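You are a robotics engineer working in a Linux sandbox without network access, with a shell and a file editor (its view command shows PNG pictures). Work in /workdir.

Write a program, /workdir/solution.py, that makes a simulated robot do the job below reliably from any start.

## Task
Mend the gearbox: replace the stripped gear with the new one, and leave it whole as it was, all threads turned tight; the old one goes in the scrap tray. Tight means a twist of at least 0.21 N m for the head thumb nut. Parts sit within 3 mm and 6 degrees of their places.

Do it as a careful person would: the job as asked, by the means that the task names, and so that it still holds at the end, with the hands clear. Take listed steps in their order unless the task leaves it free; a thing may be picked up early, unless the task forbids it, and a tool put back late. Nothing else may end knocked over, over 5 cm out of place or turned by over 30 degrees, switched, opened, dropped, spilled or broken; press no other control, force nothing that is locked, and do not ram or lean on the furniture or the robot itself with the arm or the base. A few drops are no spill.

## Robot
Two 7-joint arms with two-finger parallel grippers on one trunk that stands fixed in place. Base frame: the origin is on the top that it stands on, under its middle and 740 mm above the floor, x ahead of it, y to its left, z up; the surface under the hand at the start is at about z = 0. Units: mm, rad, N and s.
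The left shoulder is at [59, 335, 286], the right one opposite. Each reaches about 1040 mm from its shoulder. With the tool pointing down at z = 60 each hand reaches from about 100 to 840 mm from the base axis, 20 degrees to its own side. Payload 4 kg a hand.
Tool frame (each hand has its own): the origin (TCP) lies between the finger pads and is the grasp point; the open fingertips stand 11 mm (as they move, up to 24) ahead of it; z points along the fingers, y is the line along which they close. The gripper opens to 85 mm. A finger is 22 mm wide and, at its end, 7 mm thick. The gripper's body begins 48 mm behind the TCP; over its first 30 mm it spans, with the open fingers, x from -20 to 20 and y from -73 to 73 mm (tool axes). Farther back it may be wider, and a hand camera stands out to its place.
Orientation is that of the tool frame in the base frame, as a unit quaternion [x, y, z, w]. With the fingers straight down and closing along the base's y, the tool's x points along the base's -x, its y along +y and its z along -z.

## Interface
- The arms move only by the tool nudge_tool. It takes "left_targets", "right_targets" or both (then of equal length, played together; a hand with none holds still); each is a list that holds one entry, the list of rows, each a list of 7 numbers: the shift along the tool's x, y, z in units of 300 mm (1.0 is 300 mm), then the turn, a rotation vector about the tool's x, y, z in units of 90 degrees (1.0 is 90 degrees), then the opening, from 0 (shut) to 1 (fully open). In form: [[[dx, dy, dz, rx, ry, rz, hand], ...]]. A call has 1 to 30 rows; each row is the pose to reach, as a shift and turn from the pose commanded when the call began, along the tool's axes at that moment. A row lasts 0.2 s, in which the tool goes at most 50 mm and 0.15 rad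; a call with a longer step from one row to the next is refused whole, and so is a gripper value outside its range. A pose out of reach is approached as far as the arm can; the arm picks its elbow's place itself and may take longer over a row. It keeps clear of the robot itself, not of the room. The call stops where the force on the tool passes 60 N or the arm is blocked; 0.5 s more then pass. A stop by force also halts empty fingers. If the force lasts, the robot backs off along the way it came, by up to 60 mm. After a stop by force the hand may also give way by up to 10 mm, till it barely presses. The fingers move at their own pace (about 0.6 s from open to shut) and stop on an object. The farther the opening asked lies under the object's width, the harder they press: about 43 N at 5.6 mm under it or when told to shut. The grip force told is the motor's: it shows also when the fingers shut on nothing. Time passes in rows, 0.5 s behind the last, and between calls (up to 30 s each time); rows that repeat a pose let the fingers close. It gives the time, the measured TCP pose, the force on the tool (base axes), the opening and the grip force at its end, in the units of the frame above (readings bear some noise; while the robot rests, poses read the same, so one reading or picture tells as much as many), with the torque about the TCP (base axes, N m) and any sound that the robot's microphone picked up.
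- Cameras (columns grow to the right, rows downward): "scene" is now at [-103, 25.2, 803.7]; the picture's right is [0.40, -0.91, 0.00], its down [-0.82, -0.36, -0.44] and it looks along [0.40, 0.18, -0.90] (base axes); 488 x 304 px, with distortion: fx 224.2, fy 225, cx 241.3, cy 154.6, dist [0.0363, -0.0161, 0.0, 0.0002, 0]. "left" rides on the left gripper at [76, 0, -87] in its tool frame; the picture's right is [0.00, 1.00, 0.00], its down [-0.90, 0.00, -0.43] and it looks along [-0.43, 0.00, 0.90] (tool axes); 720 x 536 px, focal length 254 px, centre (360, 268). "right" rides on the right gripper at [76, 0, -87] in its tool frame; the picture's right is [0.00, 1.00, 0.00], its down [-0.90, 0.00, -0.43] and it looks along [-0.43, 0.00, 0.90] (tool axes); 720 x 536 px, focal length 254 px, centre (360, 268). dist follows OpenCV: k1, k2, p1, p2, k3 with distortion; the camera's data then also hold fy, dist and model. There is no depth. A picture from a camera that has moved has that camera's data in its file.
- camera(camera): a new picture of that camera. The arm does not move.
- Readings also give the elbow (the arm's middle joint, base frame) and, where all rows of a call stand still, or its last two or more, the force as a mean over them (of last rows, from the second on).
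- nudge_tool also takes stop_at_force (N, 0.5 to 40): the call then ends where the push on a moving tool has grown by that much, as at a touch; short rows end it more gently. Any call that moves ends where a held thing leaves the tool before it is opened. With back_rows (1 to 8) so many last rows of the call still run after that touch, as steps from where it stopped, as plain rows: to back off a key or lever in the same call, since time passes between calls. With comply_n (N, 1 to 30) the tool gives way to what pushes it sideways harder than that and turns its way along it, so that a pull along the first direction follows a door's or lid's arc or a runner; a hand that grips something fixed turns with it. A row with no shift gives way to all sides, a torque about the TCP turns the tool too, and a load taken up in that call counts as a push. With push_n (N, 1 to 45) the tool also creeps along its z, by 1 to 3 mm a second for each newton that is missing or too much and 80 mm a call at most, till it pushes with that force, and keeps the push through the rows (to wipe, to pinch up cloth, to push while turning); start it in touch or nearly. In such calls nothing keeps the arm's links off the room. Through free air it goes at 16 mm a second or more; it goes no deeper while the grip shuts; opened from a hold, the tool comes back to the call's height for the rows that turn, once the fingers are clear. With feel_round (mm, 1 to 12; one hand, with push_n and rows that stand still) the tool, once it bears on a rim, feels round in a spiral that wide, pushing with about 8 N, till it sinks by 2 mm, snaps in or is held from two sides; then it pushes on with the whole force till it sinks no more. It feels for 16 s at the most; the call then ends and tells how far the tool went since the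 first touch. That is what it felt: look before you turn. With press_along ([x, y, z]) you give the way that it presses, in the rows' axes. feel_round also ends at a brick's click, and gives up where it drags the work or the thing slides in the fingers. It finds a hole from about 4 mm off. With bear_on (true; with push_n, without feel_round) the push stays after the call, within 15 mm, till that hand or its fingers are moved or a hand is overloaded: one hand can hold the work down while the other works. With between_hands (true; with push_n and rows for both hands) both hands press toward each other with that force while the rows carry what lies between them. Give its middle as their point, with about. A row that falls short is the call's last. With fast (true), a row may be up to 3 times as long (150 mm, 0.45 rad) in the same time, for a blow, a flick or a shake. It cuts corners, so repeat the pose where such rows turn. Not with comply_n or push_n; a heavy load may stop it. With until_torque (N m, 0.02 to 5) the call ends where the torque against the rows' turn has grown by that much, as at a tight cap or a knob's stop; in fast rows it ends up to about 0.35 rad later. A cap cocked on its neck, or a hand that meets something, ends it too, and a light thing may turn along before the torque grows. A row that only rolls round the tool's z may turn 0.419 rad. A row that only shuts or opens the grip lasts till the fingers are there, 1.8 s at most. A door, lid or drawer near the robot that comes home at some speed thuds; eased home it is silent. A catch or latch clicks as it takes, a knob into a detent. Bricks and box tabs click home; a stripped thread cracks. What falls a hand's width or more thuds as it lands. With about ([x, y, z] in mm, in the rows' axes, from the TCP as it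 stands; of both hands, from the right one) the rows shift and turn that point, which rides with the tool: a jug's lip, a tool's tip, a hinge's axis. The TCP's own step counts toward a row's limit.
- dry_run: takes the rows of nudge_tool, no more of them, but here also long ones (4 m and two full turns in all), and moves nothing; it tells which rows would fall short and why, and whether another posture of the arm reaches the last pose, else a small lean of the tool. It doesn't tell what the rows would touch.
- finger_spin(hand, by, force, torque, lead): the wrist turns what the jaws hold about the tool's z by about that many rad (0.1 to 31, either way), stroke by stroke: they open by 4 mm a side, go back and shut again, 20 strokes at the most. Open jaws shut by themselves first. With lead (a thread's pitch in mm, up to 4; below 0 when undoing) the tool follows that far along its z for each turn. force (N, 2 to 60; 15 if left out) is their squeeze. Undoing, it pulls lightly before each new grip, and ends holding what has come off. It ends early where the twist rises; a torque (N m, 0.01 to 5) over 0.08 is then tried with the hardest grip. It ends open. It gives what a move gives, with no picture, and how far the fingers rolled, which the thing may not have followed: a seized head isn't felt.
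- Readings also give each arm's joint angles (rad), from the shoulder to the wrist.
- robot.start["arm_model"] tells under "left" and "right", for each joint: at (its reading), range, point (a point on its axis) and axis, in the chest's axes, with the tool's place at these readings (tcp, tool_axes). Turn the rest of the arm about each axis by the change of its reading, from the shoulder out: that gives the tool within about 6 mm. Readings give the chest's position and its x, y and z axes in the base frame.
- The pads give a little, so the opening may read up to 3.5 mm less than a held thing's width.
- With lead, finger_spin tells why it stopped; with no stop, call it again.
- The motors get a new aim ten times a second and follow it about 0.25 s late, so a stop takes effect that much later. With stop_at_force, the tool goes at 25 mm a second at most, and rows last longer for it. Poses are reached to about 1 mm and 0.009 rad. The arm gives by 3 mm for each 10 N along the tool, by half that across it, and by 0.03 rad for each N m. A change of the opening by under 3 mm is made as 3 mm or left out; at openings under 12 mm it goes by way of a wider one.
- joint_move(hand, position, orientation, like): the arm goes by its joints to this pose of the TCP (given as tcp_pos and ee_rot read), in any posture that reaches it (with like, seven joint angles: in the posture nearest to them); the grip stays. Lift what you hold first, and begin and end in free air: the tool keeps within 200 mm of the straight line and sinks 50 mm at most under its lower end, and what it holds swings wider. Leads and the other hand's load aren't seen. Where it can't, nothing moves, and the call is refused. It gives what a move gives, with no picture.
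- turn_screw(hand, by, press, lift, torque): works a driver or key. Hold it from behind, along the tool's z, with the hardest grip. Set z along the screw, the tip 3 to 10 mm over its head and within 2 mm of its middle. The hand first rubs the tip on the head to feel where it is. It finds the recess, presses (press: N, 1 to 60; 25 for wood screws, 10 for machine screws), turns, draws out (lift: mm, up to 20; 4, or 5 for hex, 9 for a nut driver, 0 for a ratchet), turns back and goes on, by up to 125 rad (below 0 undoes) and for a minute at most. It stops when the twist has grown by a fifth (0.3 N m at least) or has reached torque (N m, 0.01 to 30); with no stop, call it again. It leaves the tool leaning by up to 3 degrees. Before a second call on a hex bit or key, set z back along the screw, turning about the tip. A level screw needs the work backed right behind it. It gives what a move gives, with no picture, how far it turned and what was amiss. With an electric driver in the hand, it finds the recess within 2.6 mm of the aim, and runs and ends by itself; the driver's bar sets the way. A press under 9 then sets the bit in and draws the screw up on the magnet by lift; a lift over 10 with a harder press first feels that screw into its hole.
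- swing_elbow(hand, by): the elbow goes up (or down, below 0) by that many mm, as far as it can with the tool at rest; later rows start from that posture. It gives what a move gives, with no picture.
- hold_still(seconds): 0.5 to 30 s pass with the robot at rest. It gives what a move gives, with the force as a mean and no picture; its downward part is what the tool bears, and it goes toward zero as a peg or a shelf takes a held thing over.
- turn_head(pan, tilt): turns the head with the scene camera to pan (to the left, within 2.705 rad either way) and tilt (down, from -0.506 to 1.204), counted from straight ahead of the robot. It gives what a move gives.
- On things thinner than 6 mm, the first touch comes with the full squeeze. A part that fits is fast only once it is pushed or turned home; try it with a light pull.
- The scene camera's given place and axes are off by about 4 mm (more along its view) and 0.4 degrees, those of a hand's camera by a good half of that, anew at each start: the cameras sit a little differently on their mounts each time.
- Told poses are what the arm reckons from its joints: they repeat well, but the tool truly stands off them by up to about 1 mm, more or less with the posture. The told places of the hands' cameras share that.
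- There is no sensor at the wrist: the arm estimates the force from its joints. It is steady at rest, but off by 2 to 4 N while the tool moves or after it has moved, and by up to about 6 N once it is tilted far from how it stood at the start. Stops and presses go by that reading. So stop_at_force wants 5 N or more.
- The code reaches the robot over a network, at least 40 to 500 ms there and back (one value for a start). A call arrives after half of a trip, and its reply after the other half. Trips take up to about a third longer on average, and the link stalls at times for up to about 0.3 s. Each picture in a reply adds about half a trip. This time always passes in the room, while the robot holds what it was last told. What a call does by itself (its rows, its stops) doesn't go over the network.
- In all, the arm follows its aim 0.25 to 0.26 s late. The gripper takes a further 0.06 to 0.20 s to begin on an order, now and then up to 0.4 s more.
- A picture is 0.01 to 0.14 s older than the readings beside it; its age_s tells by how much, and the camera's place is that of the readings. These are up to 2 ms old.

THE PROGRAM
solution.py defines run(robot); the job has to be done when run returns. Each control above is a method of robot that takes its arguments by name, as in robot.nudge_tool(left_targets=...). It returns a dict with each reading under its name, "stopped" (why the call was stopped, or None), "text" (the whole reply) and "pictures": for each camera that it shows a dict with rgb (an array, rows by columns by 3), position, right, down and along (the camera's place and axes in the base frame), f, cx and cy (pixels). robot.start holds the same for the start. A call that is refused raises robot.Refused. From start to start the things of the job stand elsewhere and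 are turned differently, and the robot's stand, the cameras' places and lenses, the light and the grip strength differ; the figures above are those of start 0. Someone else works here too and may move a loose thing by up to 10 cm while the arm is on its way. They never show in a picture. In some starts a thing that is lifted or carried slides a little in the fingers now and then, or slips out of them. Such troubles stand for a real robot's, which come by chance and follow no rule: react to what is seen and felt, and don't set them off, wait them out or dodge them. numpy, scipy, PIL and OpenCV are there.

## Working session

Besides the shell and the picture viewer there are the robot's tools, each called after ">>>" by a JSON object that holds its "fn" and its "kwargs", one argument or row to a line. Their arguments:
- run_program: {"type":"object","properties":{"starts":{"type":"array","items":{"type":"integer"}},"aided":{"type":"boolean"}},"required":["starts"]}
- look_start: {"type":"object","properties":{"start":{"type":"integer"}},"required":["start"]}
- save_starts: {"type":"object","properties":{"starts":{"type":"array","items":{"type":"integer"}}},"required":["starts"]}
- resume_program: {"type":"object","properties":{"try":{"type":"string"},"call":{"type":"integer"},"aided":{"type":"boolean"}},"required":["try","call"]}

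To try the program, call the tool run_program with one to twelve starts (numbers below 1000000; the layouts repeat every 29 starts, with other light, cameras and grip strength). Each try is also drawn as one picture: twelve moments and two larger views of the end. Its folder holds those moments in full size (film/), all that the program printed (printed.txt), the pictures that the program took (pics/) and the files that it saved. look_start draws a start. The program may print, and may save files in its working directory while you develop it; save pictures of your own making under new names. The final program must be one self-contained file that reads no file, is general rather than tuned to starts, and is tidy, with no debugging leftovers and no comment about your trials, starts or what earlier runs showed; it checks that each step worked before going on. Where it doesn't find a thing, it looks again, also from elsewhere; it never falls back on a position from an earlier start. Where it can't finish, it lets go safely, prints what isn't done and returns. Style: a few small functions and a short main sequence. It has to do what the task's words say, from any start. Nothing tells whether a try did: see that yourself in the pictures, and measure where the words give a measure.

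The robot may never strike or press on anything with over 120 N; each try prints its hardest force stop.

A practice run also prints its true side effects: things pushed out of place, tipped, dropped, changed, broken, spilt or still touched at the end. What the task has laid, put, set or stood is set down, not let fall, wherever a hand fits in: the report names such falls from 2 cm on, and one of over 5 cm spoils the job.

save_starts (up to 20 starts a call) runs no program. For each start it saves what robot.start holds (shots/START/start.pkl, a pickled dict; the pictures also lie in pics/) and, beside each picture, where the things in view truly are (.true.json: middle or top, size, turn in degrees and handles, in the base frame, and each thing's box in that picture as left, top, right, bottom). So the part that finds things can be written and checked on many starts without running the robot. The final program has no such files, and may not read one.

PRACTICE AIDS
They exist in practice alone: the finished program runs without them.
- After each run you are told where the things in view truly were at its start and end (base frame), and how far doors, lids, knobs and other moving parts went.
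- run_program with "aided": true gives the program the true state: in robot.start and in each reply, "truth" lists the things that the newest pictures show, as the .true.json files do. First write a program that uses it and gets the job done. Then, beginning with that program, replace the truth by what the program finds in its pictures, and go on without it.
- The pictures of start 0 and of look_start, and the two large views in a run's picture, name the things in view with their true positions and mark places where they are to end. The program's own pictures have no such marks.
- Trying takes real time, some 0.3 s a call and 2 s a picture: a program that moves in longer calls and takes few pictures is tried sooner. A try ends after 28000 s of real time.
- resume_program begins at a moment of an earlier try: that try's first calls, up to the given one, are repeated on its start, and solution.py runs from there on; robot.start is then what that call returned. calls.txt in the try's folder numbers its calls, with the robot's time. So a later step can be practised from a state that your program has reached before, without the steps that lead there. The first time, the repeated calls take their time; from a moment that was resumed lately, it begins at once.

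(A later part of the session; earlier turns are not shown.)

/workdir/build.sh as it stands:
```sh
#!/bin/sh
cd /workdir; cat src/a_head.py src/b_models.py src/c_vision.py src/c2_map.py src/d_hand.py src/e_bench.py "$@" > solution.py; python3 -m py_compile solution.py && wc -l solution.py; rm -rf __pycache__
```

```bash
cd /workdir && cat src/a_head.py src/b_models.py src/c_vision.py src/c2_map.py
```

```text
"""Replace the stripped gear of the gearbox, working with the left hand and its camera.

Units are mm, N and degrees unless a name says otherwise. A pose is a 4 x 4 matrix in the
base frame; the frame of a part has its origin in the middle of its foot and z along its bore.
"""
import itertools
import math
from dataclasses import dataclass

import cv2
import numpy as np
from scipy.optimize import least_squares
from scipy.spatial.transform import Rotation


# ---------------------------------------------------------------- poses

def shift(x=0.0, y=0.0, z=0.0):
    pose = np.eye(4)
    pose[:3, 3] = x, y, z
    return pose


def turn(x=0.0, y=0.0, z=0.0):
    """Rotation by a rotation vector in degrees."""
    pose = np.eye(4)
    pose[:3, :3] = cv2.Rodrigues(np.radians([x, y, z]))[0]
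    return pose


def apply(pose, points):
    return points @ pose[:3, :3].T + pose[:3, 3]


def inverse(pose):
    return np.linalg.inv(pose)


def rotvec(pose):
    return Rotation.from_matrix(pose[:3, :3]).as_rotvec(degrees=True)


def yaw_of(pose):
    return math.degrees(math.atan2(pose[1, 0], pose[0, 0]))


def tilt_of(pose):
    return math.degrees(math.acos(np.clip(pose[2, 2], -1, 1)))


def nudged(pose, by):
    """Shift a pose and turn it about its own origin, both along the base axes."""
    return shift(*(pose[:3, 3] + by[:3])) @ turn(*by[3:]) @ shift(*-pose[:3, 3]) @ pose


def change(start, goal):
    """The nudge that takes one pose to another."""
    return np.r_[goal[:3, 3] - start[:3, 3], rotvec(goal @ inverse(start))]


def at_height(pose, z):
    return shift(z=z - pose[2, 3]) @ pose


def wrap(angle, period=360):
    return (angle + period / 2) % period - period / 2


def apart(a, b):
    """Horizontal distance between two poses."""
    return float(np.linalg.norm(a[:2, 3] - b[:2, 3]))


# ---------------------------------------------------------------- shapes

# Weights on log(R, G, B) that rise by about 1 from the surroundings into each colour.
COLOURS = {
    'red': (0.8, -0.4, -0.4), 'green': (-1.0, 1.6, -0.6), 'blue': (-0.8, 0.0, 0.8),
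    'brass': (0.0, 1.2, -1.2), 'tan': (-0.4, 3.5, -3.1), 'black': (-0.4, -0.4, -0.4),
    'steel': (0.2, 0.2, 0.2), 'hole': (0.0, 0.0, 0.0),
}


def prism(colour, corners, z0, z1, at=np.eye(4)):
    """A convex solid: its colour and its vertices."""
    return colour, apply(at, np.array([(x, y, z) for z in (z0, z1) for x, y in corners], float))


def box(colour, x, y, z0, z1, at=np.eye(4)):
    return prism(colour, [(-x, -y), (x, -y), (x, y), (-x, y)], z0, z1, at)


def disc(colour, radius, z0, z1, at=np.eye(4)):
    angles = np.linspace(0, 2 * math.pi, 36, endpoint=False)
    return prism(colour, radius * np.c_[np.cos(angles), np.sin(angles)], z0, z1, at)


def rod(colour, radius, start, end, height, yaw):
    """A level cylinder that points away from the bore."""
    return disc(colour, radius, start, end, turn(z=yaw) @ shift(z=height) @ turn(y=90))


def faces(colour, radius, height, at=np.eye(4)):
    """A round mark on both ends of a part."""
    return [disc(colour, radius, z, z, at) for z in (0, height)]


def gear_shape(colour):
    return [disc(colour, 40.7, 0, 9), disc('steel', 14, 9, 23), *faces('hole', 5.3, 23)]


def block_shape():
    corners = [(i * x, j * y) for x, y in ((64, 9), (58, 15)) for i in (1, -1) for j in (1, -1)]
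    return [prism('red', corners, 0, 12), *faces('steel', 11.7, 12)]


def swash_shape():
    pins = [rod('steel', *size, 5, yaw) for size in ((1.5, 24, 29), (2.6, 29, 34)) for yaw in (30, 150, 270)]
    return [disc('blue', 23.8, 0, 9.5), disc('steel', 14.2, 9.5, 18), *faces('hole', 5.3, 18), *pins]


def rotor_shape():
    solids = [disc('black', 15, 0, 30)]
    for yaw in (0, 180):
        fork = turn(z=yaw) @ shift(x=55)
        solids += [rod('steel', 6, 15, 22, 20, yaw), rod('black', 8, 22, 43, 20, yaw),
                   box('black', 12, 8, 12, 15, fork), box('black', 12, 8.1, 25, 27.5, fork)]
    return solids


def placed(shape, pose):
    return [(colour, apply(pose, vertices)) for colour, vertices in shape]


def cloud(shape, spacing=5.0):
    """Points that fill the bounding box of each solid."""
    grids = [np.meshgrid(*(np.linspace(low, high, 2 + int((high - low) / spacing))
                           for low, high in zip(vertices.min(0), vertices.max(0)))) for _, vertices in shape]
    return np.concatenate([np.stack(grid, -1).reshape(-1, 3) for grid in grids])


@dataclass(eq=False)
class Thing:
    """Something to be found; a part of the gearbox also tells where it sits and how it is taken."""
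    name: str
    shape: list
    period: int                     # turn after which it looks the same; 0 if it is round
    seat: float = 0.0               # height of its foot in the gearbox
    width: float = 0.0              # between the jaws
    lip: float = 0.0                # the fingertips stay this far above its foot
    pitch: float = 30.0             # lean of the hand, for the mast to pass the palm
    tumbles: tuple = ()             # poses other than upright in which it can lie
    pose: np.ndarray = None
    lost: bool = True


def overturned(height):
    return shift(z=height) @ turn(x=180)


def sideways(radius, height):
    return shift(z=radius) @ turn(x=90) @ shift(z=-height / 2)


def make_gear(name, colour):
    return Thing(name, gear_shape(colour), 0, 32, 28, 10, tumbles=(overturned(23),))


def make_stack():
    """What sits on the mast above the gear, from the bottom up."""
    collar = [disc('brass', 10.9, 0, 14), *faces('hole', 5.3, 14)]
    nut = [disc('steel', 15.8, 0, 13), *faces('hole', 3.05, 13)]
    return [Thing('bearing block', block_shape(), 180, 56, 30, 1.5, tumbles=(sideways(15, 12),)),
            Thing('shaft collar', collar, 0, 68, 22, 1.5, tumbles=(sideways(11, 14),)),
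            Thing('swash plate', swash_shape(), 120, 82, 28, 11, tumbles=(overturned(18),)),
            Thing('rotor head', rotor_shape(), 180, 100, 30, 7, tumbles=(sideways(15, 30), overturned(30))),
            Thing('thumb nut', nut, 0, 130, 31, 2.5, pitch=0, tumbles=(sideways(16, 13),))]


MAST_TOP = 142
THREAD_START = 136
TRAY_FLOOR = 4
PLATE = [box('black', 80, 65, 0, 6), disc('brass', 7, 32, 42, shift(y=49))]
FRAME = [*PLATE, box('steel', 61, 44, 6, 30, shift(y=12)), disc('steel', 5, 30, MAST_TOP),
         *(disc('steel', radius, 30, top, shift(x)) for x in (-52, 52) for radius, top in ((6, 56), (2.5, 70)))]
TRAY = [box('red', 65, 65, 0, 26)]
TRAY_WALLS = [box('red', 65, 65, 0, TRAY_FLOOR),
              *(box('red', 2.5, 65, 0, 26, turn(z=yaw) @ shift(62.5)) for yaw in range(0, 360, 90))]


# ---------------------------------------------------------------- vision

def camera_pose(picture):
    pose = np.eye(4)
    pose[:3] = np.array([picture[key] for key in ('right', 'down', 'along', 'position')]).T
    return pose


class View:
    """One picture with the place of its camera; what the gripper hides is masked."""

    def __init__(self, picture, mount=np.eye(4), gripper=()):
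        self.pose = camera_pose(picture) @ mount
        self.lens = np.array([[picture['f'], 0, picture['cx']],
                              [0, picture.get('fy', picture['f']), picture['cy']], [0, 0, 1]])
        rgb = np.asarray(picture['rgb'], np.float32)
        if 'dist' in picture:
            rgb = cv2.undistort(rgb, self.lens, np.array(picture['dist'], float))
        self.rgb = cv2.GaussianBlur(rgb, (0, 0), 0.6)
        self.log = np.log(self.rgb + 15)
        self.hidden = np.zeros(rgb.shape[:2], np.uint8)
        self.hidden[[0, -1]] = self.hidden[:, [0, -1]] = 1
        self.hide(gripper)

    def hide(self, shape):
        for _, vertices in shape:
            fill(self.hidden, self.project(vertices), 1, margin=2)

    def project(self, points):
        rays = apply(inverse(self.pose), points) @ self.lens.T
        return rays[..., :2] / np.maximum(rays[..., 2:], 1) - 0.5


def fill(image, pixels, value, margin=0):
    hull = cv2.convexHull(np.clip(pixels * 16, -1e6, 1e6).astype(np.int32))
    cv2.fillConvexPoly(image, hull, value, shift=4)
    if margin:
        cv2.polylines(image, [hull], True, value, 2 * margin + 1, shift=4)


def lookup(image, pixels):
    """Nearest pixels of an image; outside it, those of its border."""
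    column, row = (np.clip(np.rint(pixels[..., i]), 0, image.shape[1 - i] - 1).astype(int) for i in (0, 1))
    return image[row, column]


def outline(view, shape, pose, spacing):
    """Points on the visible colour edges of a shape, their picture normals and colour weights."""
    solids = sorted(shape, key=lambda solid: round((solid[1] @ np.round(pose[2, :3])).max(), 3))
    colours = np.array([(0, 0, 0)] + [COLOURS[colour] for colour, _ in solids])
    labels = np.zeros(view.hidden.shape, np.uint8)
    points, normals, owners = [], [], []
    for label, (_, vertices) in enumerate(solids, 1):
        pixels = view.project(apply(pose, vertices))
        fill(labels, pixels, label)
        hull = cv2.convexHull(pixels.astype(np.float32), returnPoints=False).ravel()
        sides = pixels[np.roll(hull, -1)] - pixels[hull]
        lengths = np.linalg.norm(sides, axis=1) + 1e-9
        ends = np.cumsum(lengths)
        count = int(np.clip(ends[-1] / spacing, 20, 200))
        marks = (np.arange(count) + 0.5) * ends[-1] / count
        side = np.searchsorted(ends, marks)
        back = ((ends[side] - marks) / lengths[side])[:, None]
        points.append(vertices[hull[side]] * back + vertices[np.roll(hull, -1)[side]] * (1 - back))
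        normals.append(sides[side, ::-1] * (1, -1) / lengths[side, None])
        owners.append(np.full(count, label))
    points, normals, owners = (np.concatenate(x) for x in (points, normals, owners))
    pixels = view.project(apply(pose, points))
    inner, outer = lookup(labels, pixels - 1.5 * normals), lookup(labels, pixels + 2.5 * normals)
    weights = colours[owners] - colours[outer]
    keep = (inner == owners) & (outer < owners) & weights.any(1)
    shiny = np.array([False] + [colour == 'steel' for colour, _ in solids])[owners] & (outer == 0)
    return points[keep], normals[keep], weights[keep], shiny[keep]


def contrast(view, pixels, normals, weights, shiny, reach):
    """How well each edge point shows, from 0 to 1; nan where the gripper hides it."""
    inner, outer = pixels - reach * normals, pixels + reach * normals
    step = ((lookup(view.log, inner) - lookup(view.log, outer)) * weights).sum(-1)
    step = np.clip(np.where(shiny, 6 * np.abs(step), step) / 0.5, 0, 1)
    return np.where(lookup(view.hidden, pixels), np.nan, step)


def around(radius, step):
    """Level offsets on a grid within a radius."""
    line = np.arange(-(radius // step), radius // step + 1) * step
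    grid = np.stack(np.meshgrid(line, line, [0.0]), -1).reshape(-1, 3)
    return grid[np.linalg.norm(grid, axis=1) <= radius]


def scan(view, shape, poses, offsets, step):
    """Try the shape at each pose with each offset; the best score and its pose."""
    best = 0.0, poses[0]
    for pose in poses:
        scale = view.lens[0, 0] / abs(view.pose[2, 3] - pose[2, 3])
        points, *edge = outline(view, shape, pose, 2 * scale)
        if len(points) < 12 or not len(offsets):
            continue
        left = offsets
        for stride, keep in ((max(1, len(points) // 14), 100 + len(offsets) // 50), (1, 1)):
            pixels = view.project(apply(pose, points[::stride]) + left[:, None])
            shown = contrast(view, pixels, *(x[::stride] for x in edge), max(1.2, 0.8 * step * scale))
            scores = np.nan_to_num(shown, nan=0.4).mean(1)
            left = left[np.argsort(-scores)[:keep]]
        if scores.max() > best[0]:
            best = float(scores.max()), shift(*left[0]) @ pose
    return best


def find_edges(view, shape, pose, reach):
    """Search along the outline's normals: shape points, normals and the pixels of their edges."""
    points, normals, weights, shiny = outline(view, shape, pose, 2.0)
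    pixels = view.project(apply(pose, points))
    steps = np.arange(-reach - 1, reach + 1.01, 0.25)
    lines = (pixels[:, None] + steps[:, None] * normals[:, None]).astype(np.float32)
    if not len(lines):
        return points, normals, pixels
    profile = (cv2.remap(view.rgb, lines, None, cv2.INTER_LINEAR) * weights[:, None]).sum(-1)
    slope = profile[:, :-8] - profile[:, 8:]
    slope = np.where(shiny[:, None], np.abs(slope), slope)
    steps = steps[4:-4]
    peak = (slope * (1 - 0.4 * (steps / reach) ** 2)).argmax(1)
    near = np.abs(steps - steps[peak, None]) <= 1.5
    mass = np.maximum(slope - 0.6 * slope[np.arange(len(peak)), peak, None], 0) * near + 1e-9
    edges = pixels + normals * ((mass * steps).sum(1) / mass.sum(1))[:, None]
    clear = ~lookup(view.hidden, lines).any(1)
    keep = clear & (contrast(view, edges, normals, weights, shiny, 2) > 0.3)
    return points[keep], normals[keep], edges[keep]


def refine(views, shape, pose, slack, mount_slack=(0,) * 6):
    """Fit the shape's outline to the pictures; slack tells how far each of x, y, z and the turns may be off.

    Gives the pose and the correction of the camera's mount.
    """
    slack = np.array([*slack, *mount_slack], float)
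    free, values = slack > 0, np.zeros((slack > 0).sum())
    told = [view.pose for view in views]

    def unpack(values):
        by = np.zeros(12)
        by[free] = values * slack[free]
        return nudged(pose, by[:6]), nudged(np.eye(4), by[6:])

    def errors(values, edges):
        fitted, mount = unpack(values)
        gaps = []
        for view, camera, (points, normals, pixels) in zip(views, told, edges):
            view.pose = camera @ mount
            gaps.append(((view.project(apply(fitted, points)) - pixels) * normals).sum(1))
        gaps = np.concatenate(gaps)
        return np.r_[np.sign(gaps) * np.sqrt(np.log1p((gaps / 0.8) ** 2)), values]

    for reach in (6, 4, 2.5, 2):
        edges = [find_edges(view, shape, unpack(values)[0], reach) for view in views]
        values = least_squares(errors, values, args=(edges,), method='lm', xtol=1e-3).x
        errors(values, edges)
    return unpack(values)


def match(view, shape, pose):
    """The share of the visible outline that the picture confirms."""
    points, *edge = outline(view, shape, pose, 2.0)
    shown = contrast(view, view.project(apply(pose, points)), *edge, 2)
    return float(np.nansum(shown) / max(np.isfinite(shown).sum(), 0.3 * len(shown), 1))


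def track(view, shape, pose, period, radius=8.0, rise=0.0):
    """Measure a shape that is about at pose; how well it matches, and its pose."""
    turns = range(-9, 10, 3) if period else [0]
    _, pose = scan(view, shape, [nudged(pose, [0, 0, 0, 0, 0, yaw]) for yaw in turns], around(radius, 1.3), 1.3)
    pose, _ = refine([view], shape, pose, (3, 3, rise, 0, 0, 4 * bool(period)))
    return match(view, shape, pose), pose


# ---------------------------------------------------------------- height map

CELL = 2.0
GRID = np.stack(np.meshgrid(np.arange(-100, 700, CELL), np.arange(-600, 600, CELL), [0.0]), -1)[:, :, 0]


def cells(points):
    return (points[..., :2] - GRID[0, 0, :2]) / CELL


def relief(shape):
    """The height of the solids over each cell."""
    heights = np.zeros(GRID.shape[:2], np.float32)
    for _, vertices in sorted(shape, key=lambda solid: solid[1][:, 2].max()):
        fill(heights, cells(vertices), vertices[:, 2].max())
    return heights


def brush(radius):
    return cv2.getStructuringElement(cv2.MORPH_ELLIPSE, (2 * round(radius / CELL) + 1,) * 2)


def sunk(heights, points):
    """How far the deepest of the points lies under the heights."""
    return float((lookup(heights, cells(points)) - points[:, 2]).max())


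def bare_table(view, known):
    """The cells that a picture shows as one stretch of smooth, pale table, known things aside."""
    view.hide(known)
    pixels, smooth = view.project(GRID), cv2.GaussianBlur(view.log, (0, 0), 0.8)
    seen = lookup(view.hidden, pixels) == 0
    tint = lookup(smooth, pixels)
    flat = seen & (lookup(np.hypot(*np.gradient(smooth.mean(2))), pixels) < 0.022)
    pale = flat & (tint.mean(2) > np.percentile(tint[flat].mean(1), 90) - 0.5)
    bare = pale & (np.ptp(tint - np.median(tint[pale], 0), axis=2) < 0.1)
    _, patches = cv2.connectedComponents(cv2.morphologyEx(bare.astype(np.uint8), cv2.MORPH_OPEN, brush(12)))
    return patches == np.bincount(patches.ravel())[1:].argmax() + 1


def clutter_heights(views, known):
    """Whatever is neither table nor known is taken to rise steeply from its edge."""
    free = np.any([bare_table(view, known) for view in views], 0) | (cv2.dilate(relief(known), brush(10)) > 0)
    free = cv2.morphologyEx(free.astype(np.uint8), cv2.MORPH_CLOSE, brush(15))
    depth = CELL * cv2.distanceTransform(1 - free, cv2.DIST_L2, 5)
    return np.where(free, 0, np.minimum(15 + 1.4 * depth, 200)).astype(np.float32)
```

```bash
cd /workdir && cat src/d_hand.py
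```

```text
# ---------------------------------------------------------------- hand

class Setback(Exception):
    """A step did not work out and may be tried again."""


class Unfinished(Exception):
    """The job cannot be finished."""


def tool(yaw, pitch=0.0):
    """Fingers down; with pitch the wrist leans toward yaw and the camera comes over the fingertips."""
    return turn(z=yaw) @ turn(y=180 + pitch)


def heading_of(pose):
    return wrap(yaw_of(pose) + 180)


def tip_ahead(opening):
    """How far the fingertips stand ahead of the TCP."""
    return 53 * math.sqrt(1 - (opening / 114 - 0.079) ** 2) - 28.8


def pinch(yaw, pitch, width, lip):
    """The tool's pose for taking an upright thing at the origin, fingertips at the height lip."""
    side = 1 if pitch >= 0 else -1
    inset = side * (4.5 if pitch else 11)
    return turn(z=yaw) @ shift(inset, 0, lip) @ tool(0, pitch) @ shift(11 * side, 0, -tip_ahead(width))


def jaws(opening):
    """Fingers and palm in the tool's frame."""
    tip, solids = tip_ahead(opening), [box('black', 19, 64, -80, -50)]
    for side in (1, -1):
        solids += [box('black', 11, 3.8, tip - 38, tip, shift(y=side * (opening / 2 + 3.6))),
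                   box('black', 14, 14, -60, tip - 33, shift(y=side * (opening / 2 + 15)))]
    return solids


SPARE = 16.0    # the jaws open this much wider than a part
WRIST = [box('black', 38, 38, -300, -85), box('black', 30, 22, -115, -75, shift(68))]


def steps(start, goal, length):
    """Poses along the straight way from start to goal, each short enough for a row."""
    way = change(start, goal)
    count = max(1, math.ceil(np.linalg.norm(way[:3]) / length), math.ceil(np.linalg.norm(way[3:]) / 8))
    return [nudged(start, way * k / count) for k in range(1, count + 1)]


class Hand:
    """One arm; pose is where it is told to be, measured where it reads."""

    def __init__(self, robot, side):
        self.robot, self.side = robot, side
        self.held = self.offset = None
        self.read(robot.start)
        self.pose, self.opening = self.measured, 85.0
        self.camera = inverse(self.measured) @ camera_pose(robot.start['pictures'][side])
        self.mount = np.eye(4)

    def read(self, reply):
        self.text = reply['text']
        self.width = reply[self.side + '_gripper_width']
        self.joints = reply[self.side + '_joint angles']
        rotation = Rotation.from_quat(reply[self.side + '_ee_rot']).as_rotvec(degrees=True)
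        self.measure(shift(*reply[self.side + '_tcp_pos']) @ turn(*rotation))
        return reply

    def measure(self, pose):
        self.measured = pose
        if self.held:
            self.held.pose = pose @ self.offset

    def look(self):
        picture = self.robot.camera(camera=self.side)['pictures'][self.side]
        self.measure(camera_pose(picture) @ inverse(self.camera))
        return View(picture, self.mount, placed(jaws(self.width), self.measured))

    def call(self, control, **arguments):
        """Use a control that moves the arm by itself."""
        try:
            self.read(getattr(self.robot, control)(hand=self.side, **arguments))
        except self.robot.Refused as refusal:
            raise Setback(f'{control} was refused: {refusal}')
        self.pose = self.measured

    def rows(self, path):
        moves = [inverse(self.pose) @ pose for pose in path]
        rows = [np.r_[move[:3, 3] / 300, rotvec(move) / 90, self.opening / 85].tolist() for move in moves]
        return {self.side + '_targets': [rows]}

    def follow(self, path, **options):
        """Play the poses as rows; True if a touch ended the way."""
        for first in range(0, len(path), 22):
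            part, width = path[first:first + 22], self.width
            reply = self.read(self.robot.nudge_tool(**self.rows(part), **options))
            if self.held and self.opening == 0 and self.width < width - 4:
                self.held.lost, name, self.held = True, self.held.name, None
                self.pose = self.measured if reply['stopped'] else part[-1]
                raise Setback(f'the {name} slipped out of the fingers')
            if 'changed by as much' in self.text:
                way = part[-1][:3, 3] - self.pose[:3, 3]
                self.pose = shift(*way * (way @ (self.measured - self.pose)[:3, 3]) / (way @ way)) @ self.pose
                return True
            if reply['stopped'] or 'out of reach' in self.text:
                self.pose = self.measured
                raise Setback(reply['stopped'] or 'a pose was out of reach')
            self.pose = nudged(part[-1], 0.25 * change(part[-1], self.measured))
        return False

    def move(self, goal, length=25.0, **options):
        return self.follow(steps(self.pose, goal, length), **options)

    def feel(self, rise, force):
        """Go straight up or down until the force has grown by so much; True at a touch."""
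        return self.move(shift(z=rise) @ self.pose, 4.0, stop_at_force=force)

    def grip(self, opening):
        self.opening = min(85.0, opening)
        self.follow([self.pose])

    def hold(self, part):
        self.held, self.offset, self.opening = part, inverse(self.measured) @ part.pose, 0

    def release(self):
        self.held = None
        self.grip(self.width + SPARE)

    def carrying(self, place, heading):
        """The tool's pose that has the held part upright at a place."""
        grasp = inverse(self.offset)
        return shift(*place) @ turn(z=heading - heading_of(grasp)) @ grasp

    def unwind(self, heading):
        """Roll to a heading, the way that keeps the last joint nearest to the middle of its range."""
        wrist = math.degrees(self.joints[6])
        angle = wrap(wrist + heading_of(self.pose) - heading) - wrist
        self.follow([self.pose @ turn(z=a) for a in np.linspace(0, angle, 2 + int(abs(angle) / 8))[1:]])

    def reaches(self, *poses):
        return 'short' not in self.robot.dry_run(**self.rows(poses))['text']

    def rest_at(self, pose, posture):
        """Go by the joints to a pose in free air."""
        self.call('joint_move', position=pose[:3, 3].tolist(), like=posture,
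                  orientation=Rotation.from_matrix(pose[:3, :3]).as_quat().tolist())

    def bulk(self, opening=None):
        """Points that fill the hand and what it holds, in the tool's frame."""
        points = np.r_[cloud(jaws(opening or self.width), 4), cloud(WRIST, 10)]
        return np.r_[points, apply(self.offset, cloud(self.held.shape))] if self.held else points
```

```bash
cd /workdir && cat src/e_bench.py
```

```text
# ---------------------------------------------------------------- bench

LOOKOUTS = [shift(x, y, 330) @ tool(yaw, 28) for x, y, yaw in (
    (290, 200, 70), (290, 20, 90), (290, -150, 90), (250, 330, 0), (430, 200, 30), (220, -280, 90))]
POSTURE = [0.0, 0.4, -0.4, 1.8, -0.3, 0.8, 1.9]
SEEN = 0.55


class Bench:
    """What is known about the table, and the moves of the working hand over it."""

    def __init__(self, robot):
        self.robot, self.hand = robot, Hand(robot, 'left')
        self.old, self.new = make_gear('stripped gear', 'tan'), make_gear('new gear', 'green')
        self.stack = make_stack()
        self.built = [self.old, *self.stack]
        whole = PLATE + [solid for part in self.built for solid in placed(part.shape, shift(z=part.seat))]
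        self.gearbox, self.tray = Thing('gearbox', whole, 360), Thing('scrap tray', TRAY, 90)
        self.clutter, self.heading = None, 90.0

    # Seeing

    def survey(self):
        """Find the gearbox, the new gear and the tray, and map what else stands about."""
        scores, views = {self.gearbox: 0.7, self.new: 0.85, self.tray: 0.85}, []
        for lookout in LOOKOUTS:
            self.hand.move(lookout)
            views.append(self.hand.look())
            for thing in scores:
                poses = [at_height(shift(*lookout[:3, 3]), 0) @ turn(z=yaw) for yaw in range(0, thing.period or 1, 10)]
                _, pose = scan(views[-1], thing.shape, poses, around(300, 5), 5)
                score, pose = track(views[-1], thing.shape, pose, thing.period, radius=20)
                if score > scores[thing]:
                    scores[thing], thing.pose, thing.lost = score, pose, False
            if len(views) >= 3 and not any(thing.lost for thing in scores):
                break
        else:
            raise Setback('not found: ' + ', '.join(thing.name for thing in scores if thing.lost))
        views += self.calibrate()
        bases = [disc('steel', 60, 0, 200, shift(*arm['point'][0][:2]))
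                 for arm in (self.robot.start['arm_model'][side] for side in ('left', 'right'))]
        known = [solid for thing in scores for solid in placed(thing.shape, thing.pose)]
        self.clutter = np.maximum(clutter_heights(views, known), relief(bases))

    def calibrate(self):
        """Measure the mast from several sides, and with it how the camera sits on the hand."""
        box, views = self.gearbox, []
        self.hand.mount, self.heading = np.eye(4), 90 + wrap(yaw_of(box.pose) - 90, 180)
        for yaw, pitch in ((self.heading, 30), (0, 0), (110, 0), (215, 0)):
            self.hand.move(shift(*box.pose[:2, 3], 195) @ tool(yaw, pitch))
            views.append(self.hand.look())
            if pitch:
                _, box.pose = max((track(views[0], box.shape, box.pose @ turn(z=half), 360) for half in (0, 180)),
                                  key=lambda found: found[0])
        box.pose, self.hand.mount = refine(views, box.shape, box.pose, (5, 5, 5, 0, 0, 3), (2, 2, 3, 0.3, 0.3, 0.3))
        if min(match(view, box.shape, box.pose) for view in views) < SEEN:
            raise Setback('the gearbox does not show clearly')
        box.pose, self.heading = at_height(box.pose, 0), 90 + wrap(yaw_of(box.pose) - 90, 180)
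        for part in self.built:
            part.pose, part.lost = box.pose @ shift(z=part.seat), False
        return views

    def on_mast(self, part):
        return apart(part.pose, self.gearbox.pose) < 4 and part.pose[2, 3] < MAST_TOP and tilt_of(part.pose) < 20

    def heights(self, but=None):
        """The height of all that is known, but for one thing and what the hand holds."""
        solids = placed(FRAME, self.gearbox.pose)
        for thing in (self.tray, self.new, *self.built):
            if not thing.lost and thing not in (but, self.hand.held):
                solids += placed(TRAY_WALLS if thing is self.tray else thing.shape, thing.pose)
        return np.maximum(self.clutter, relief(solids))

    def spot(self, view, thing, lying, radius):
        """Where within a radius a thing that lies like this fits the picture best."""
        places = lying[:3, 3] + around(radius, 4)
        places = places[lookup(self.clutter, cells(places)) < 30]
        places[:, 2] = -apply(lying, cloud(thing.shape))[:, 2].min()
        if thing is not self.tray:
            places[:, 2] += lookup(self.heights(thing), cells(places))
            places = places[np.linalg.norm(places[:, :2] - self.gearbox.pose[:2, 3], axis=1) > 20]
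        period = thing.period if tilt_of(lying) < 45 else 360
        yaws = np.arange(-period / 2, period / 2, 10) if period else [0]
        poses = [nudged(lying, [0, 0, 0, 0, 0, yaw]) for yaw in yaws]
        _, pose = scan(view, thing.shape, poses, places - [*lying[:2, 3], 0], 4)
        return track(view, thing.shape, pose, period)

    def see(self, thing, radius=115):
        """Measure a thing in a new picture; it counts as lost if it does not show."""
        view, found = self.hand.look(), []
        for other in (self.new, *self.built):
            if other is not thing and not other.lost and not self.on_mast(other):
                view.hide(placed(other.shape, other.pose))
        if apart(thing.pose, self.gearbox.pose) < 15:
            seat = shift(*self.gearbox.pose[:2, 3], thing.seat) @ turn(z=yaw_of(thing.pose))
            found.append(track(view, thing.shape, seat, thing.period, radius=0, rise=4))
        if thing.lost:
            here = shift(*thing.pose[:2, 3]) @ turn(z=yaw_of(thing.pose))
            found += [self.spot(view, thing, here @ way, radius) for way in (np.eye(4), *thing.tumbles)]
        elif not self.on_mast(thing):
            found.append(self.spot(view, thing, thing.pose, radius))
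        score, pose = max(found, key=lambda found: found[0])
        thing.lost = score < SEEN
        if not thing.lost:
            thing.pose = pose
        return not thing.lost

    def search(self, thing):
        """Look for a lost thing from over where it was, then from the lookouts."""
        above = [shift(*thing.pose[:2, 3], 220) @ tool(yaw, 30) for yaw in (self.heading, 0)]
        for lookout, radius in [(pose, 200) for pose in above] + [(pose, 500) for pose in LOOKOUTS]:
            if self.hand.reaches(lookout):
                self.travel(lookout)
                if self.see(thing, radius):
                    return
        raise Setback(f'the {thing.name} is not to be seen')

    # Moving

    def travel(self, goal):
        """Go to the goal, or as low over it as is clear; a load is carried no higher than need be."""
        hand, heights = self.hand, np.maximum(cv2.dilate(self.heights(), brush(12)), 32) + 8
        way, bulk = [hand.pose, *steps(hand.pose, goal, 20)], hand.bulk()
        floors = np.array([pose[2, 3] + sunk(heights, apply(pose, bulk)) for pose in way])
        legs = np.maximum(floors[:-1], floors[1:])
        ahead = np.maximum.accumulate(legs[::-1])[::-1]
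        levels = np.minimum(np.maximum.accumulate(legs), ahead) if hand.held else np.maximum(ahead, goal[2, 3])
        path = [hand.pose]
        for pose, level in zip([*way[1:], goal], [*levels, max(floors[-1], goal[2, 3])]):
            if abs(level - path[-1][2, 3]) > 3:
                path += [path[-1], *steps(path[-1], at_height(path[-1], level), 20), at_height(path[-1], level)]
            path.append(at_height(pose, level))
        hand.follow(path[1:])

    def choose(self, poses, bulk, heights):
        """The first of the tool's poses that is clear and in reach."""
        clear = (pose for pose in poses if sunk(heights, apply(pose, bulk)) < 1)
        for pose in itertools.islice(clear, 60):
            if self.hand.reaches(shift(z=50) @ pose, pose):
                return pose
        raise Setback('no pose of the hand is clear and in reach')

    def handiest(self, poses):
        """Poses that point down enough, in order of how near they are to the usual one."""
        poses = [pose for pose in poses if tilt_of(pose) > 130 and abs(wrap(heading_of(pose) - 70)) < 150]
        return sorted(poses, key=lambda pose: abs(wrap(heading_of(pose) - self.heading)))

    def grasp(self, part):
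        """The tool's pose in the frame of the part."""
        pitch = part.pitch if tilt_of(part.pose) < 45 else 55
        first, step = (0, 180) if part.period == 180 else (self.heading - yaw_of(part.pose), 15)
        poses = [part.pose @ pinch(first + yaw, pitch, part.width, part.lip) for yaw in range(0, 360, step)]
        pose = self.choose(self.handiest(poses), self.hand.bulk(part.width + SPARE), self.heights(part))
        return inverse(part.pose) @ pose

    def reach(self, part):
        """Bring the open jaws round a part, looking again on the way."""
        for _ in range(6):
            if part.lost:
                self.search(part)
            expected, grasp = part.pose, self.grasp(part)
            self.hand.grip(part.width + SPARE)
            self.travel(expected @ grasp)
            if self.see(part) and np.abs(change(expected, part.pose)).max() < 8:
                break
        else:
            raise Setback(f'the {part.name} does not stay in view')
        if self.on_mast(part):
            part.pose[:2, 3] = self.gearbox.pose[:2, 3]
            part.pose[2, 3] = part.seat if abs(part.pose[2, 3] - part.seat) < 5 else part.pose[2, 3]
        goal = part.pose @ grasp
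        self.hand.move(at_height(goal, self.hand.pose[2, 3]))
        if self.hand.feel(goal[2, 3] - self.hand.pose[2, 3], 10) and self.hand.pose[2, 3] > goal[2, 3] + 4:
            raise Setback(f'the fingers met something on the way to the {part.name}')

    def take(self, part):
        if self.hand.held is not part:
            self.reach(part)
            self.hand.grip(0)
            if abs(self.hand.width - part.width) > 3.5:
                raise Setback(f'the fingers missed the {part.name}')
            self.hand.hold(part)

    def lift_off(self, part):
        if self.on_mast(part) and self.hand.feel(MAST_TOP + 8 - part.pose[2, 3], 15):
            raise Setback(f'the {part.name} sticks on the mast')

    def lower(self, part, floor, force=6):
        """Let the held part down until it touches; how far above the floor it then is."""
        self.hand.feel(floor - 6 - part.pose[2, 3], force)
        return part.pose[2, 3] - floor

    def release(self):
        self.hand.release()
        self.travel(self.hand.pose)

    def set_down(self, part, floor):
        if self.lower(part, floor) > 5:
            raise Setback(f'something is under the {part.name}')
        part.pose = shift(*part.pose[:2, 3], floor) @ turn(z=yaw_of(part.pose))
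        self.release()
        if not self.see(part):
            raise Setback(f'the {part.name} is not where it was put')

    # Steps of the job

    def unscrew(self, nut):
        self.reach(nut)
        for _ in range(6):
            self.hand.call('finger_spin', by=-25, force=30, lead=-1.0)
            if 'come off' in self.hand.text:
                break
        else:
            raise Setback('the nut does not come off')
        nut.pose = self.hand.measured @ inverse(pinch(0, 0, nut.width, nut.lip))
        self.hand.hold(nut)

    def lay_aside(self, part):
        """Stand a part upright on a free patch of the table beside the gearbox."""
        self.take(part)
        self.lift_off(part)
        if tilt_of(self.hand.pose) > 170:
            self.hand.unwind(self.heading)
        middle = apply(shift(*self.gearbox.pose[:2, 3]) @ turn(z=self.heading), np.array([-150, 50, 0]))
        offsets = around(300, 12)
        places = middle + offsets[np.argsort(np.linalg.norm(offsets, axis=1))]
        poses = (self.hand.carrying(place, self.heading) for place in places)
        self.travel(self.choose(poses, self.hand.bulk(part.width + SPARE), cv2.dilate(self.heights(), brush(28))))
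        self.set_down(part, 0)

    def in_tray(self, gear):
        return np.abs((inverse(self.tray.pose) @ gear.pose)[:3, 3]).max() < 25

    def scrap(self, gear):
        self.take(gear)
        self.lift_off(gear)
        for _ in range(5):
            if self.tray.lost:
                self.search(self.tray)
            expected = self.tray.pose
            poses = [self.hand.carrying([*expected[:2, 3], TRAY_FLOOR], self.heading + yaw) for yaw in range(0, 360, 15)]
            self.travel(self.choose(self.handiest(poses), self.hand.bulk(gear.width + SPARE), self.heights()))
            if self.see(self.tray) and apart(expected, self.tray.pose) < 6:
                break
        self.set_down(gear, TRAY_FLOOR)
        if not (self.see(self.tray) and self.in_tray(gear)):
            raise Setback('the stripped gear is not in the tray')

    def over_seat(self, part):
        """The tool's pose that has the held part over its seat, at its present height."""
        heading = self.heading
        if part.period:
            heading += wrap(yaw_of(self.gearbox.pose) + heading_of(inverse(self.hand.offset)) - heading, part.period)
        return self.hand.carrying([*self.gearbox.pose[:2, 3], part.pose[2, 3]], heading)

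    def slide_on(self, part):
        """Let the held part down the mast; where it catches, try a little to the side."""
        if not self.on_mast(part):
            self.travel(self.over_seat(part))
        for probe in PROBES:
            if part.pose[2, 3] > MAST_TOP - 15:
                score, pose = track(self.hand.look(), part.shape, part.pose, part.period, rise=1)
                if score > SEEN:
                    part.pose = pose
                    self.hand.hold(part)
            self.hand.move(nudged(self.hand.pose, change(self.hand.measured, self.over_seat(part)) + probe))
            if self.lower(part, part.seat, 8) < 4:
                return
            self.hand.feel(4, 15)
        raise Setback(f'the {part.name} does not go down to its seat')

    def seated(self, part):
        error = change(self.gearbox.pose @ shift(z=part.seat), part.pose)
        return self.on_mast(part) and abs(error[2]) < 5 and (not part.period or abs(wrap(error[5], part.period)) < 2.5)

    def fit(self, part):
        for _ in range(4):
            self.take(part)
            if tilt_of(part.pose) > 3:
                self.lay_aside(part)
                continue
            self.slide_on(part)
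            self.release()
            if self.see(part) and self.seated(part):
                return
        raise Setback(f'the {part.name} does not sit right')

    def screw_on(self, nut):
        nut.seat = THREAD_START
        self.fit(nut)
        self.reach(nut)
        for _ in range(4):
            self.hand.call('finger_spin', by=25, force=20, lead=1.0, torque=0.35)
            if 'rose to the torque' in self.hand.text:
                break
        else:
            raise Setback('the nut does not get tight')
        self.release()

    def let_go(self):
        """Stand down what the hand holds, open it and lift it clear."""
        part = self.hand.held
        if part:
            try:
                self.lay_aside(part)
            except Setback:
                if self.hand.held:
                    self.lower(part, 0)
        self.hand.release()
        self.hand.move(at_height(self.hand.pose, max(300, self.hand.pose[2, 3])))
        self.hand.rest_at(LOOKOUTS[0], POSTURE)

    def attempt(self, step, *things):
        for retry in range(6):
            try:
                if retry:
                    self.let_go()
                return step(*things)
            except Setback as setback:
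                print('Setback:', setback)
        raise Unfinished(step.__name__)


PROBES = [np.array([x, y, 0, 0, 0, yaw]) for x, y, yaw in (
    (0, 0, 0), (0, 0, 0), (1.2, 0, 0.8), (-1.2, 0, -0.8), (0, 1.2, 1.6), (0, -1.2, -1.6),
    (1.6, 1.6, 0.4), (-1.6, -1.6, -0.4), (1.6, -1.6, 2.4), (-1.6, 1.6, -2.4))]


def run(robot):
    bench = Bench(robot)
    *stack, nut = bench.stack
    try:
        Hand(robot, 'right').rest_at(shift(330, -480, 430) @ tool(0), [-0.9, 0.2, -0.3, 1.4, 0, 1.5, 2.0])
        bench.hand.rest_at(LOOKOUTS[0], POSTURE)
        bench.attempt(bench.survey)
        bench.attempt(bench.unscrew, nut)
        for part in (nut, *reversed(stack)):
            bench.attempt(bench.lay_aside, part)
        bench.attempt(bench.scrap, bench.old)
        for part in (bench.new, *stack):
            bench.attempt(bench.fit, part)
        bench.attempt(bench.screw_on, nut)
        print('The gearbox is mended.')
    except Unfinished as step:
        print('Not done:', step)
    bench.let_go()
```

```bash
cd /workdir && cat dev/harness.py; cat dev/mock.py
```

```text
# ---- dev harness
import pickle, builtins, traceback, time, sys
_f = open('verbose.txt', 'w'); _LOG = []; _S = dict(t=0, truth=[], bench=None)
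def log(*a):
    _f.write(f"{_S['t']:6.1f} " + ' '.join(str(x) for x in a) + '\n'); _f.flush()
def print(*a):
    log(*a); builtins.print(f"{_S['t']:.0f}", ' '.join(str(x) for x in a)[:150])
np.set_printoptions(precision=1, suppress=True, linewidth=200)
_H = {'new gear': 23, 'stripped gear': 23, 'bearing block': 12, 'swash plate': 18, 'rotor head': 30, 'shaft collar': 14, 'thumb nut': 13, 'scrap tray': 26}
def _true(thing):
    for t in _S['truth']:
        if t['name'].endswith(thing.name) and 'centre' in t:
            mid = (thing.pose @ shift(0, -5 * (thing.name == 'swash plate'), _H[thing.name] / 2))[:3, 3]
            return f"true {t['centre']} {t['yaw']} tilt {t['tilt']} ERR {mid - t['centre']} {wrap(yaw_of(thing.pose) - t['yaw'], thing.period or 1e-9):.1f}"
    return 'no truth'
def _p(pose): return f"{pose[:3, 3]} y{yaw_of(pose):.1f} t{tilt_of(pose):.0f}"
_read = Hand.read
def read(self, reply):
    _S['t'] = reply['clock']
    extra = [l[:110] for l in reply['text'].split('\n') if not l.startswith(('left_', 'right_', 'chest', 'head pan', 'clock', 'stops so far', 'left joints', 'right joints'))]
    r = _read(self, reply)
    if not reply.get('pictures'): log('      .', self.side[0], self.measured[:3, 3], f'h{heading_of(self.measured):.0f} p{180 - tilt_of(self.measured):.0f} w{self.width}', 'F', reply[self.side + '_wrist_force'], 'q', np.array(self.joints), extra or '')
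    return r
Hand.read = read
_look = Hand.look
def look(self):
    m = self.measured; v = _look(self); h = self; self = _S['bench']; log('    settle', change(m, h.measured), 'err', change(h.pose, h.measured))
    st = {t.name: (t.pose.copy() if t.pose is not None else None, t.lost) for t in (self.gearbox, self.tray, self.new, *self.built)}
    _LOG.append(dict(t=_S['t'], pic=_S['pic'], truth=_S['truth'], tool=h.measured.copy(), width=h.width, mount=h.mount, state=st, held=h.held and h.held.name, by=sys._getframe(1).f_code.co_name))
    return v
Hand.look = look
_View = View.__init__
def _vinit(self, picture, *a):
    p = dict(picture); p['rgb'] = cv2.imencode('.png', np.asarray(p['rgb']))[1]; _S['pic'] = p; _View(self, picture, *a)
View.__init__ = _vinit
_track = track
def track(view, shape, pose, period, *a, **k):
    s, p = _track(view, shape, pose, period, *a, **k); log(f'    track #{len(_LOG) - 1} {s:.2f}', _p(p))
    h = _S['bench'].hand.held
    if h and shape is h.shape: q, h.pose = h.pose, p; log('    held', change(q, p), _true(h)); h.pose = q
    return s, p
_see = Bench.see
def see(self, thing, *a):
    r = _see(self, thing, *a); log('   see', thing.name, r, _p(thing.pose), _true(thing)); return r
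Bench.see = see
def _wrap(name):
    f = getattr(Bench, name)
    def g(self, *a, **k):
        _S['bench'] = self; log(name.upper(), *(x.name for x in a if isinstance(x, Thing))); r = f(self, *a, **k)
        if name == 'lower': log('   lower ->', round(r, 1))
        if name == 'survey': log('   box', _p(self.gearbox.pose), 'mount', change(np.eye(4), self.hand.mount))
        return r
    g.__name__ = name; setattr(Bench, name, g)
for _n in ('survey', 'unscrew', 'lay_aside', 'scrap', 'fit', 'screw_on', 'let_go', 'search', 'take', 'slide_on', 'lower'): _wrap(_n)
_run = run
class _Robot:
    def __init__(self, robot): self._r = robot
    def __getattr__(self, n): return getattr(self._r, n)
    def camera(self, **k):
        r = self._r.camera(**k); _S['truth'] = r.get('truth', []); return r
def run(robot):
    t0 = time.time(); robot = _Robot(robot)
    try: _run(robot)
    except Exception: builtins.print(traceback.format_exc()[-700:]); log(traceback.format_exc())
    log('wall', time.time() - t0)
    pickle.dump((_LOG, _S['bench'].clutter), open('log.pkl', 'wb'))
"""Kinematic stand-in for smoke tests only."""
import sys,os,pickle,numpy as np,cv2
from scipy.spatial.transform import Rotation
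S={}; exec(compile(open('/workdir/solution.py').read(),'solution.py','exec'),S) if (os.makedirs('/tmp/mock',exist_ok=True) or os.chdir('/tmp/mock') or 1) else 0
shift,turn,apply,inverse,placed,tilt_of,apart=(S[k] for k in 'shift turn apply inverse placed tilt_of apart'.split())
RGB=dict(red=(190,25,20),green=(70,170,90),blue=(10,40,140),brass=(210,165,55),tan=(205,185,150),black=(18,18,20),steel=(165,167,170),hole=(40,40,40))
CAM=np.eye(4); CAM[:3]=np.array([[0,1,0],[-0.902,0,-0.4317],[-0.4317,0,0.902],[76,0,-87]]).T
class Refused(Exception): pass
class Mock:
    Refused=Refused
    def __init__(s,events=()):
        s.T=dict(left=shift(420,190,330)@S['tool'](0),right=shift(420,-190,380)@S['tool'](0)); s.w=dict(left=85.,right=85.); s.t=0; s.held={}; s.spins=0; s.events=list(events)
        s.M=shift(315,-90)@turn(z=-90); s.tray=shift(265,282)@turn(z=20)
        s.P=[S['make_gear']('stripped gear','tan'),*S['make_stack'](),S['make_gear']('new gear','green')]
        for p in s.P: p.pose=s.M@shift(z=p.seat)
        s.P[-1].pose=shift(200,80); s.P[5].seat=136
        s.start=s.reply(); s.start['pictures']={k:s.pic(k) for k in s.T}; s.start['arm_model']={k:dict(point=[[60,y,-128]]) for k,y in(('left',330),('right',-330))}
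    def reply(s,text='',stopped=None):
        r=dict(text=text,stopped=stopped,clock=s.t,pictures={})
        for k,T in s.T.items():
            r.update({k+'_tcp_pos':T[:3,3].round(1).tolist(),k+'_ee_rot':Rotation.from_matrix(T[:3,:3]).as_quat().tolist(),k+'_gripper_width':s.w[k],k+'_wrist_force':[0,0,0],k+'_joint angles':[0]*6+[np.radians(S['wrap'](110-S['heading_of'](T)))]})
        return r
    def pic(s,k):
        C=s.T[k]@CAM; im=np.full((1072,1440,3),215,np.uint8); sol=placed(S['FRAME'],s.M)+placed(S['TRAY_WALLS'],s.tray)+[S['box']('black',100,200,0,1,shift(520,0)),S['box']('brass',100,100,0,20,shift(320,-470))]
        for p in s.P: sol+=[(c,v) for c,v in placed(p.shape,p.pose) if np.ptp(v[:,2])>0.01 or v[0,2]>apply(p.pose,S['cloud'](p.shape))[:,2].mean()]
        for c,v in sorted(sol,key=lambda x:round(x[1][:,2].max(),2))+placed(S['jaws'](s.w[k]),s.T[k]):
            q=apply(inverse(C),v)
            if q[:,2].max()>1: S['fill'](im,(q[:,:2]/np.maximum(q[:,2:],1)*254.2+[360,268])*2-0.5,RGB[c])
        return dict(rgb=cv2.resize(im,(720,536),interpolation=cv2.INTER_AREA),right=C[:3,0],down=C[:3,1],along=C[:3,2],position=C[:3,3],f=254.2,cx=360.,cy=268.)
    def camera(s,camera): return dict(pictures={camera:s.pic(camera)})
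    def floor(s,p): return p.seat if apart(p.pose,s.M)<1.6 else 142 if apart(p.pose,s.M)<10 else 4 if apart(p.pose,s.tray)<30 else 0
    def low(s,p): return min(v[:,2].min() for c,v in placed(p.shape,p.pose))
    def setw(s,k,w):
        if k in s.held:
            if w<s.w[k]+1: return
            p,_=s.held.pop(k)
            if not any(q is p for q,_ in s.held.values()):
                if s.low(p)-s.floor(p)>6: print('MOCK: dropped',p.name,s.low(p))
                if tilt_of(p.pose)<20: p.pose=shift(*p.pose[:2,3],s.floor(p))@turn(z=S['yaw_of'](p.pose))
        elif w<s.w[k]:
            tip=s.T[k][:3,3]; c=[]
            for p in s.P:
                q=apply(inverse(s.T[k]),np.concatenate([v for c_,v in placed(p.shape,p.pose)]+[apply(p.pose,S['cloud'](p.shape,2))])); q=q[(abs(q[:,0])<11)&(q[:,2]<S['tip_ahead'](p.width))&(q[:,2]>-15)&(abs(q[:,1])<s.w[k]/2+1)]
                if len(q)>5: c.append((p.pose[2,3],p,np.ptp(q[:,1])))
            if c:
                _,p,ww=max(c,key=lambda x:x[0]); ww=p.width if abs((inverse(p.pose)@s.T[k])[2,2])>0.5 and (inverse(p.pose)@s.T[k])[2,2]<0 else ww
                if w<ww: s.held[k]=p,inverse(s.T[k])@p.pose; s.w[k]=ww; return
        s.w[k]=w
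    def nudge_tool(s,stop_at_force=None,**kw):
        k='left' if 'left_targets' in kw else 'right'; rows=kw[k+'_targets'][0]; T0=s.T[k]; assert 1<=len(rows)<=30; last=T0
        for r in rows:
            T=T0@shift(*np.array(r[:3])*300)@turn(*np.array(r[3:6])*90); d=S['change'](last,T); last=T; s.t+=0.2
            if np.linalg.norm(d[:3])>50 or np.linalg.norm(d[3:])>8.59 or not 0<=r[6]<=1: raise AssertionError(('row',d,r))
            s.T[k]=T; s.setw(k,r[6]*85)
            if k in s.held:
                p,o=s.held[k]; p.pose=T@o; g=s.floor(p)-s.low(p)
                if g>0 and d[2]<0 and stop_at_force: s.T[k]=shift(z=g)@T; p.pose=s.T[k]@o; return s.reply('changed by as much','force')
                for e in s.events:
                    if e[0]==p.name and e[1](p,s):
                        s.events.remove(e); del s.held[k]; s.w[k]=0; p.pose=e[2](p,s); print('MOCK: slip',p.name); return s.reply('left the tool','the held thing left the tool')
        s.t+=0.5; return s.reply()
    def dry_run(s,**kw): return dict(text='every row is in reach')
    def hold_still(s,seconds): return s.reply()
    def joint_move(s,hand,position,orientation,like=None):
        s.T[hand]=shift(*position)@turn(*Rotation.from_quat(orientation).as_rotvec(degrees=True))
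        if hand in s.held: s.held[hand][0].pose=s.T[hand]@s.held[hand][1]
        return s.reply()
    def finger_spin(s,hand,by,force,lead,torque=None):
        s.spins+=1; n=s.P[5]; dz=shift(z=-2*np.sign(by)); s.T[hand]=dz@s.T[hand]; n.pose=dz@n.pose
        if s.spins%3: return s.reply('fingers rolled: 15.7')|{'fingers rolled':15.7}
        if by<0: s.setw(hand,0)
        return s.reply('fingers rolled: 6.5\n'+('it has come off its thread and is still held' if by<0 else 'rose to the torque'))|{'fingers rolled':6.5}
def drop(name,way=None,d=130):
    return name,lambda p,s:apart(p.pose,s.M)>d,lambda p,s:shift(200,-250)@turn(z=40)@(np.eye(4) if way is None else p.tumbles[way])
if __name__=='__main__':
    m=Mock(eval(sys.argv[1]) if len(sys.argv)>1 else ()); S['run'](m)
    print('t',round(m.t),[(p.name[:6],S['change'](m.M@shift(z=p.seat),p.pose).round(0).tolist()) for p in m.P])
```

```bash
cd /workdir && ./build.sh dev/harness.py && python3 dev/mock.py 2>&1 | tail -5
```

```text
981 solution.py
319 The gearbox is mended.
t 321 [('stripp', [-50.0, 372.0, -28.0, 0.0, 0.0, -0.0]), ('bearin', [-0.0, -0.0, 0.0, 0.0, 0.0, 0.0]), ('shaft ', [-0.0, -0.0, 0.0, 0.0, 0.0, -0.0]), ('swash ', [-0.0, -0.0, 0.0, 0.0, 0.0, -0.0]), ('rotor ', [-0.0, -0.0, 0.0, 0.0, 0.0, 0.0]), ('thumb ', [0.0, 0.0, -6.0, 0.0, 0.0, 0.0]), ('new ge', [-0.0, -0.0, 0.0, 0.0, 0.0, 90.0])]
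```

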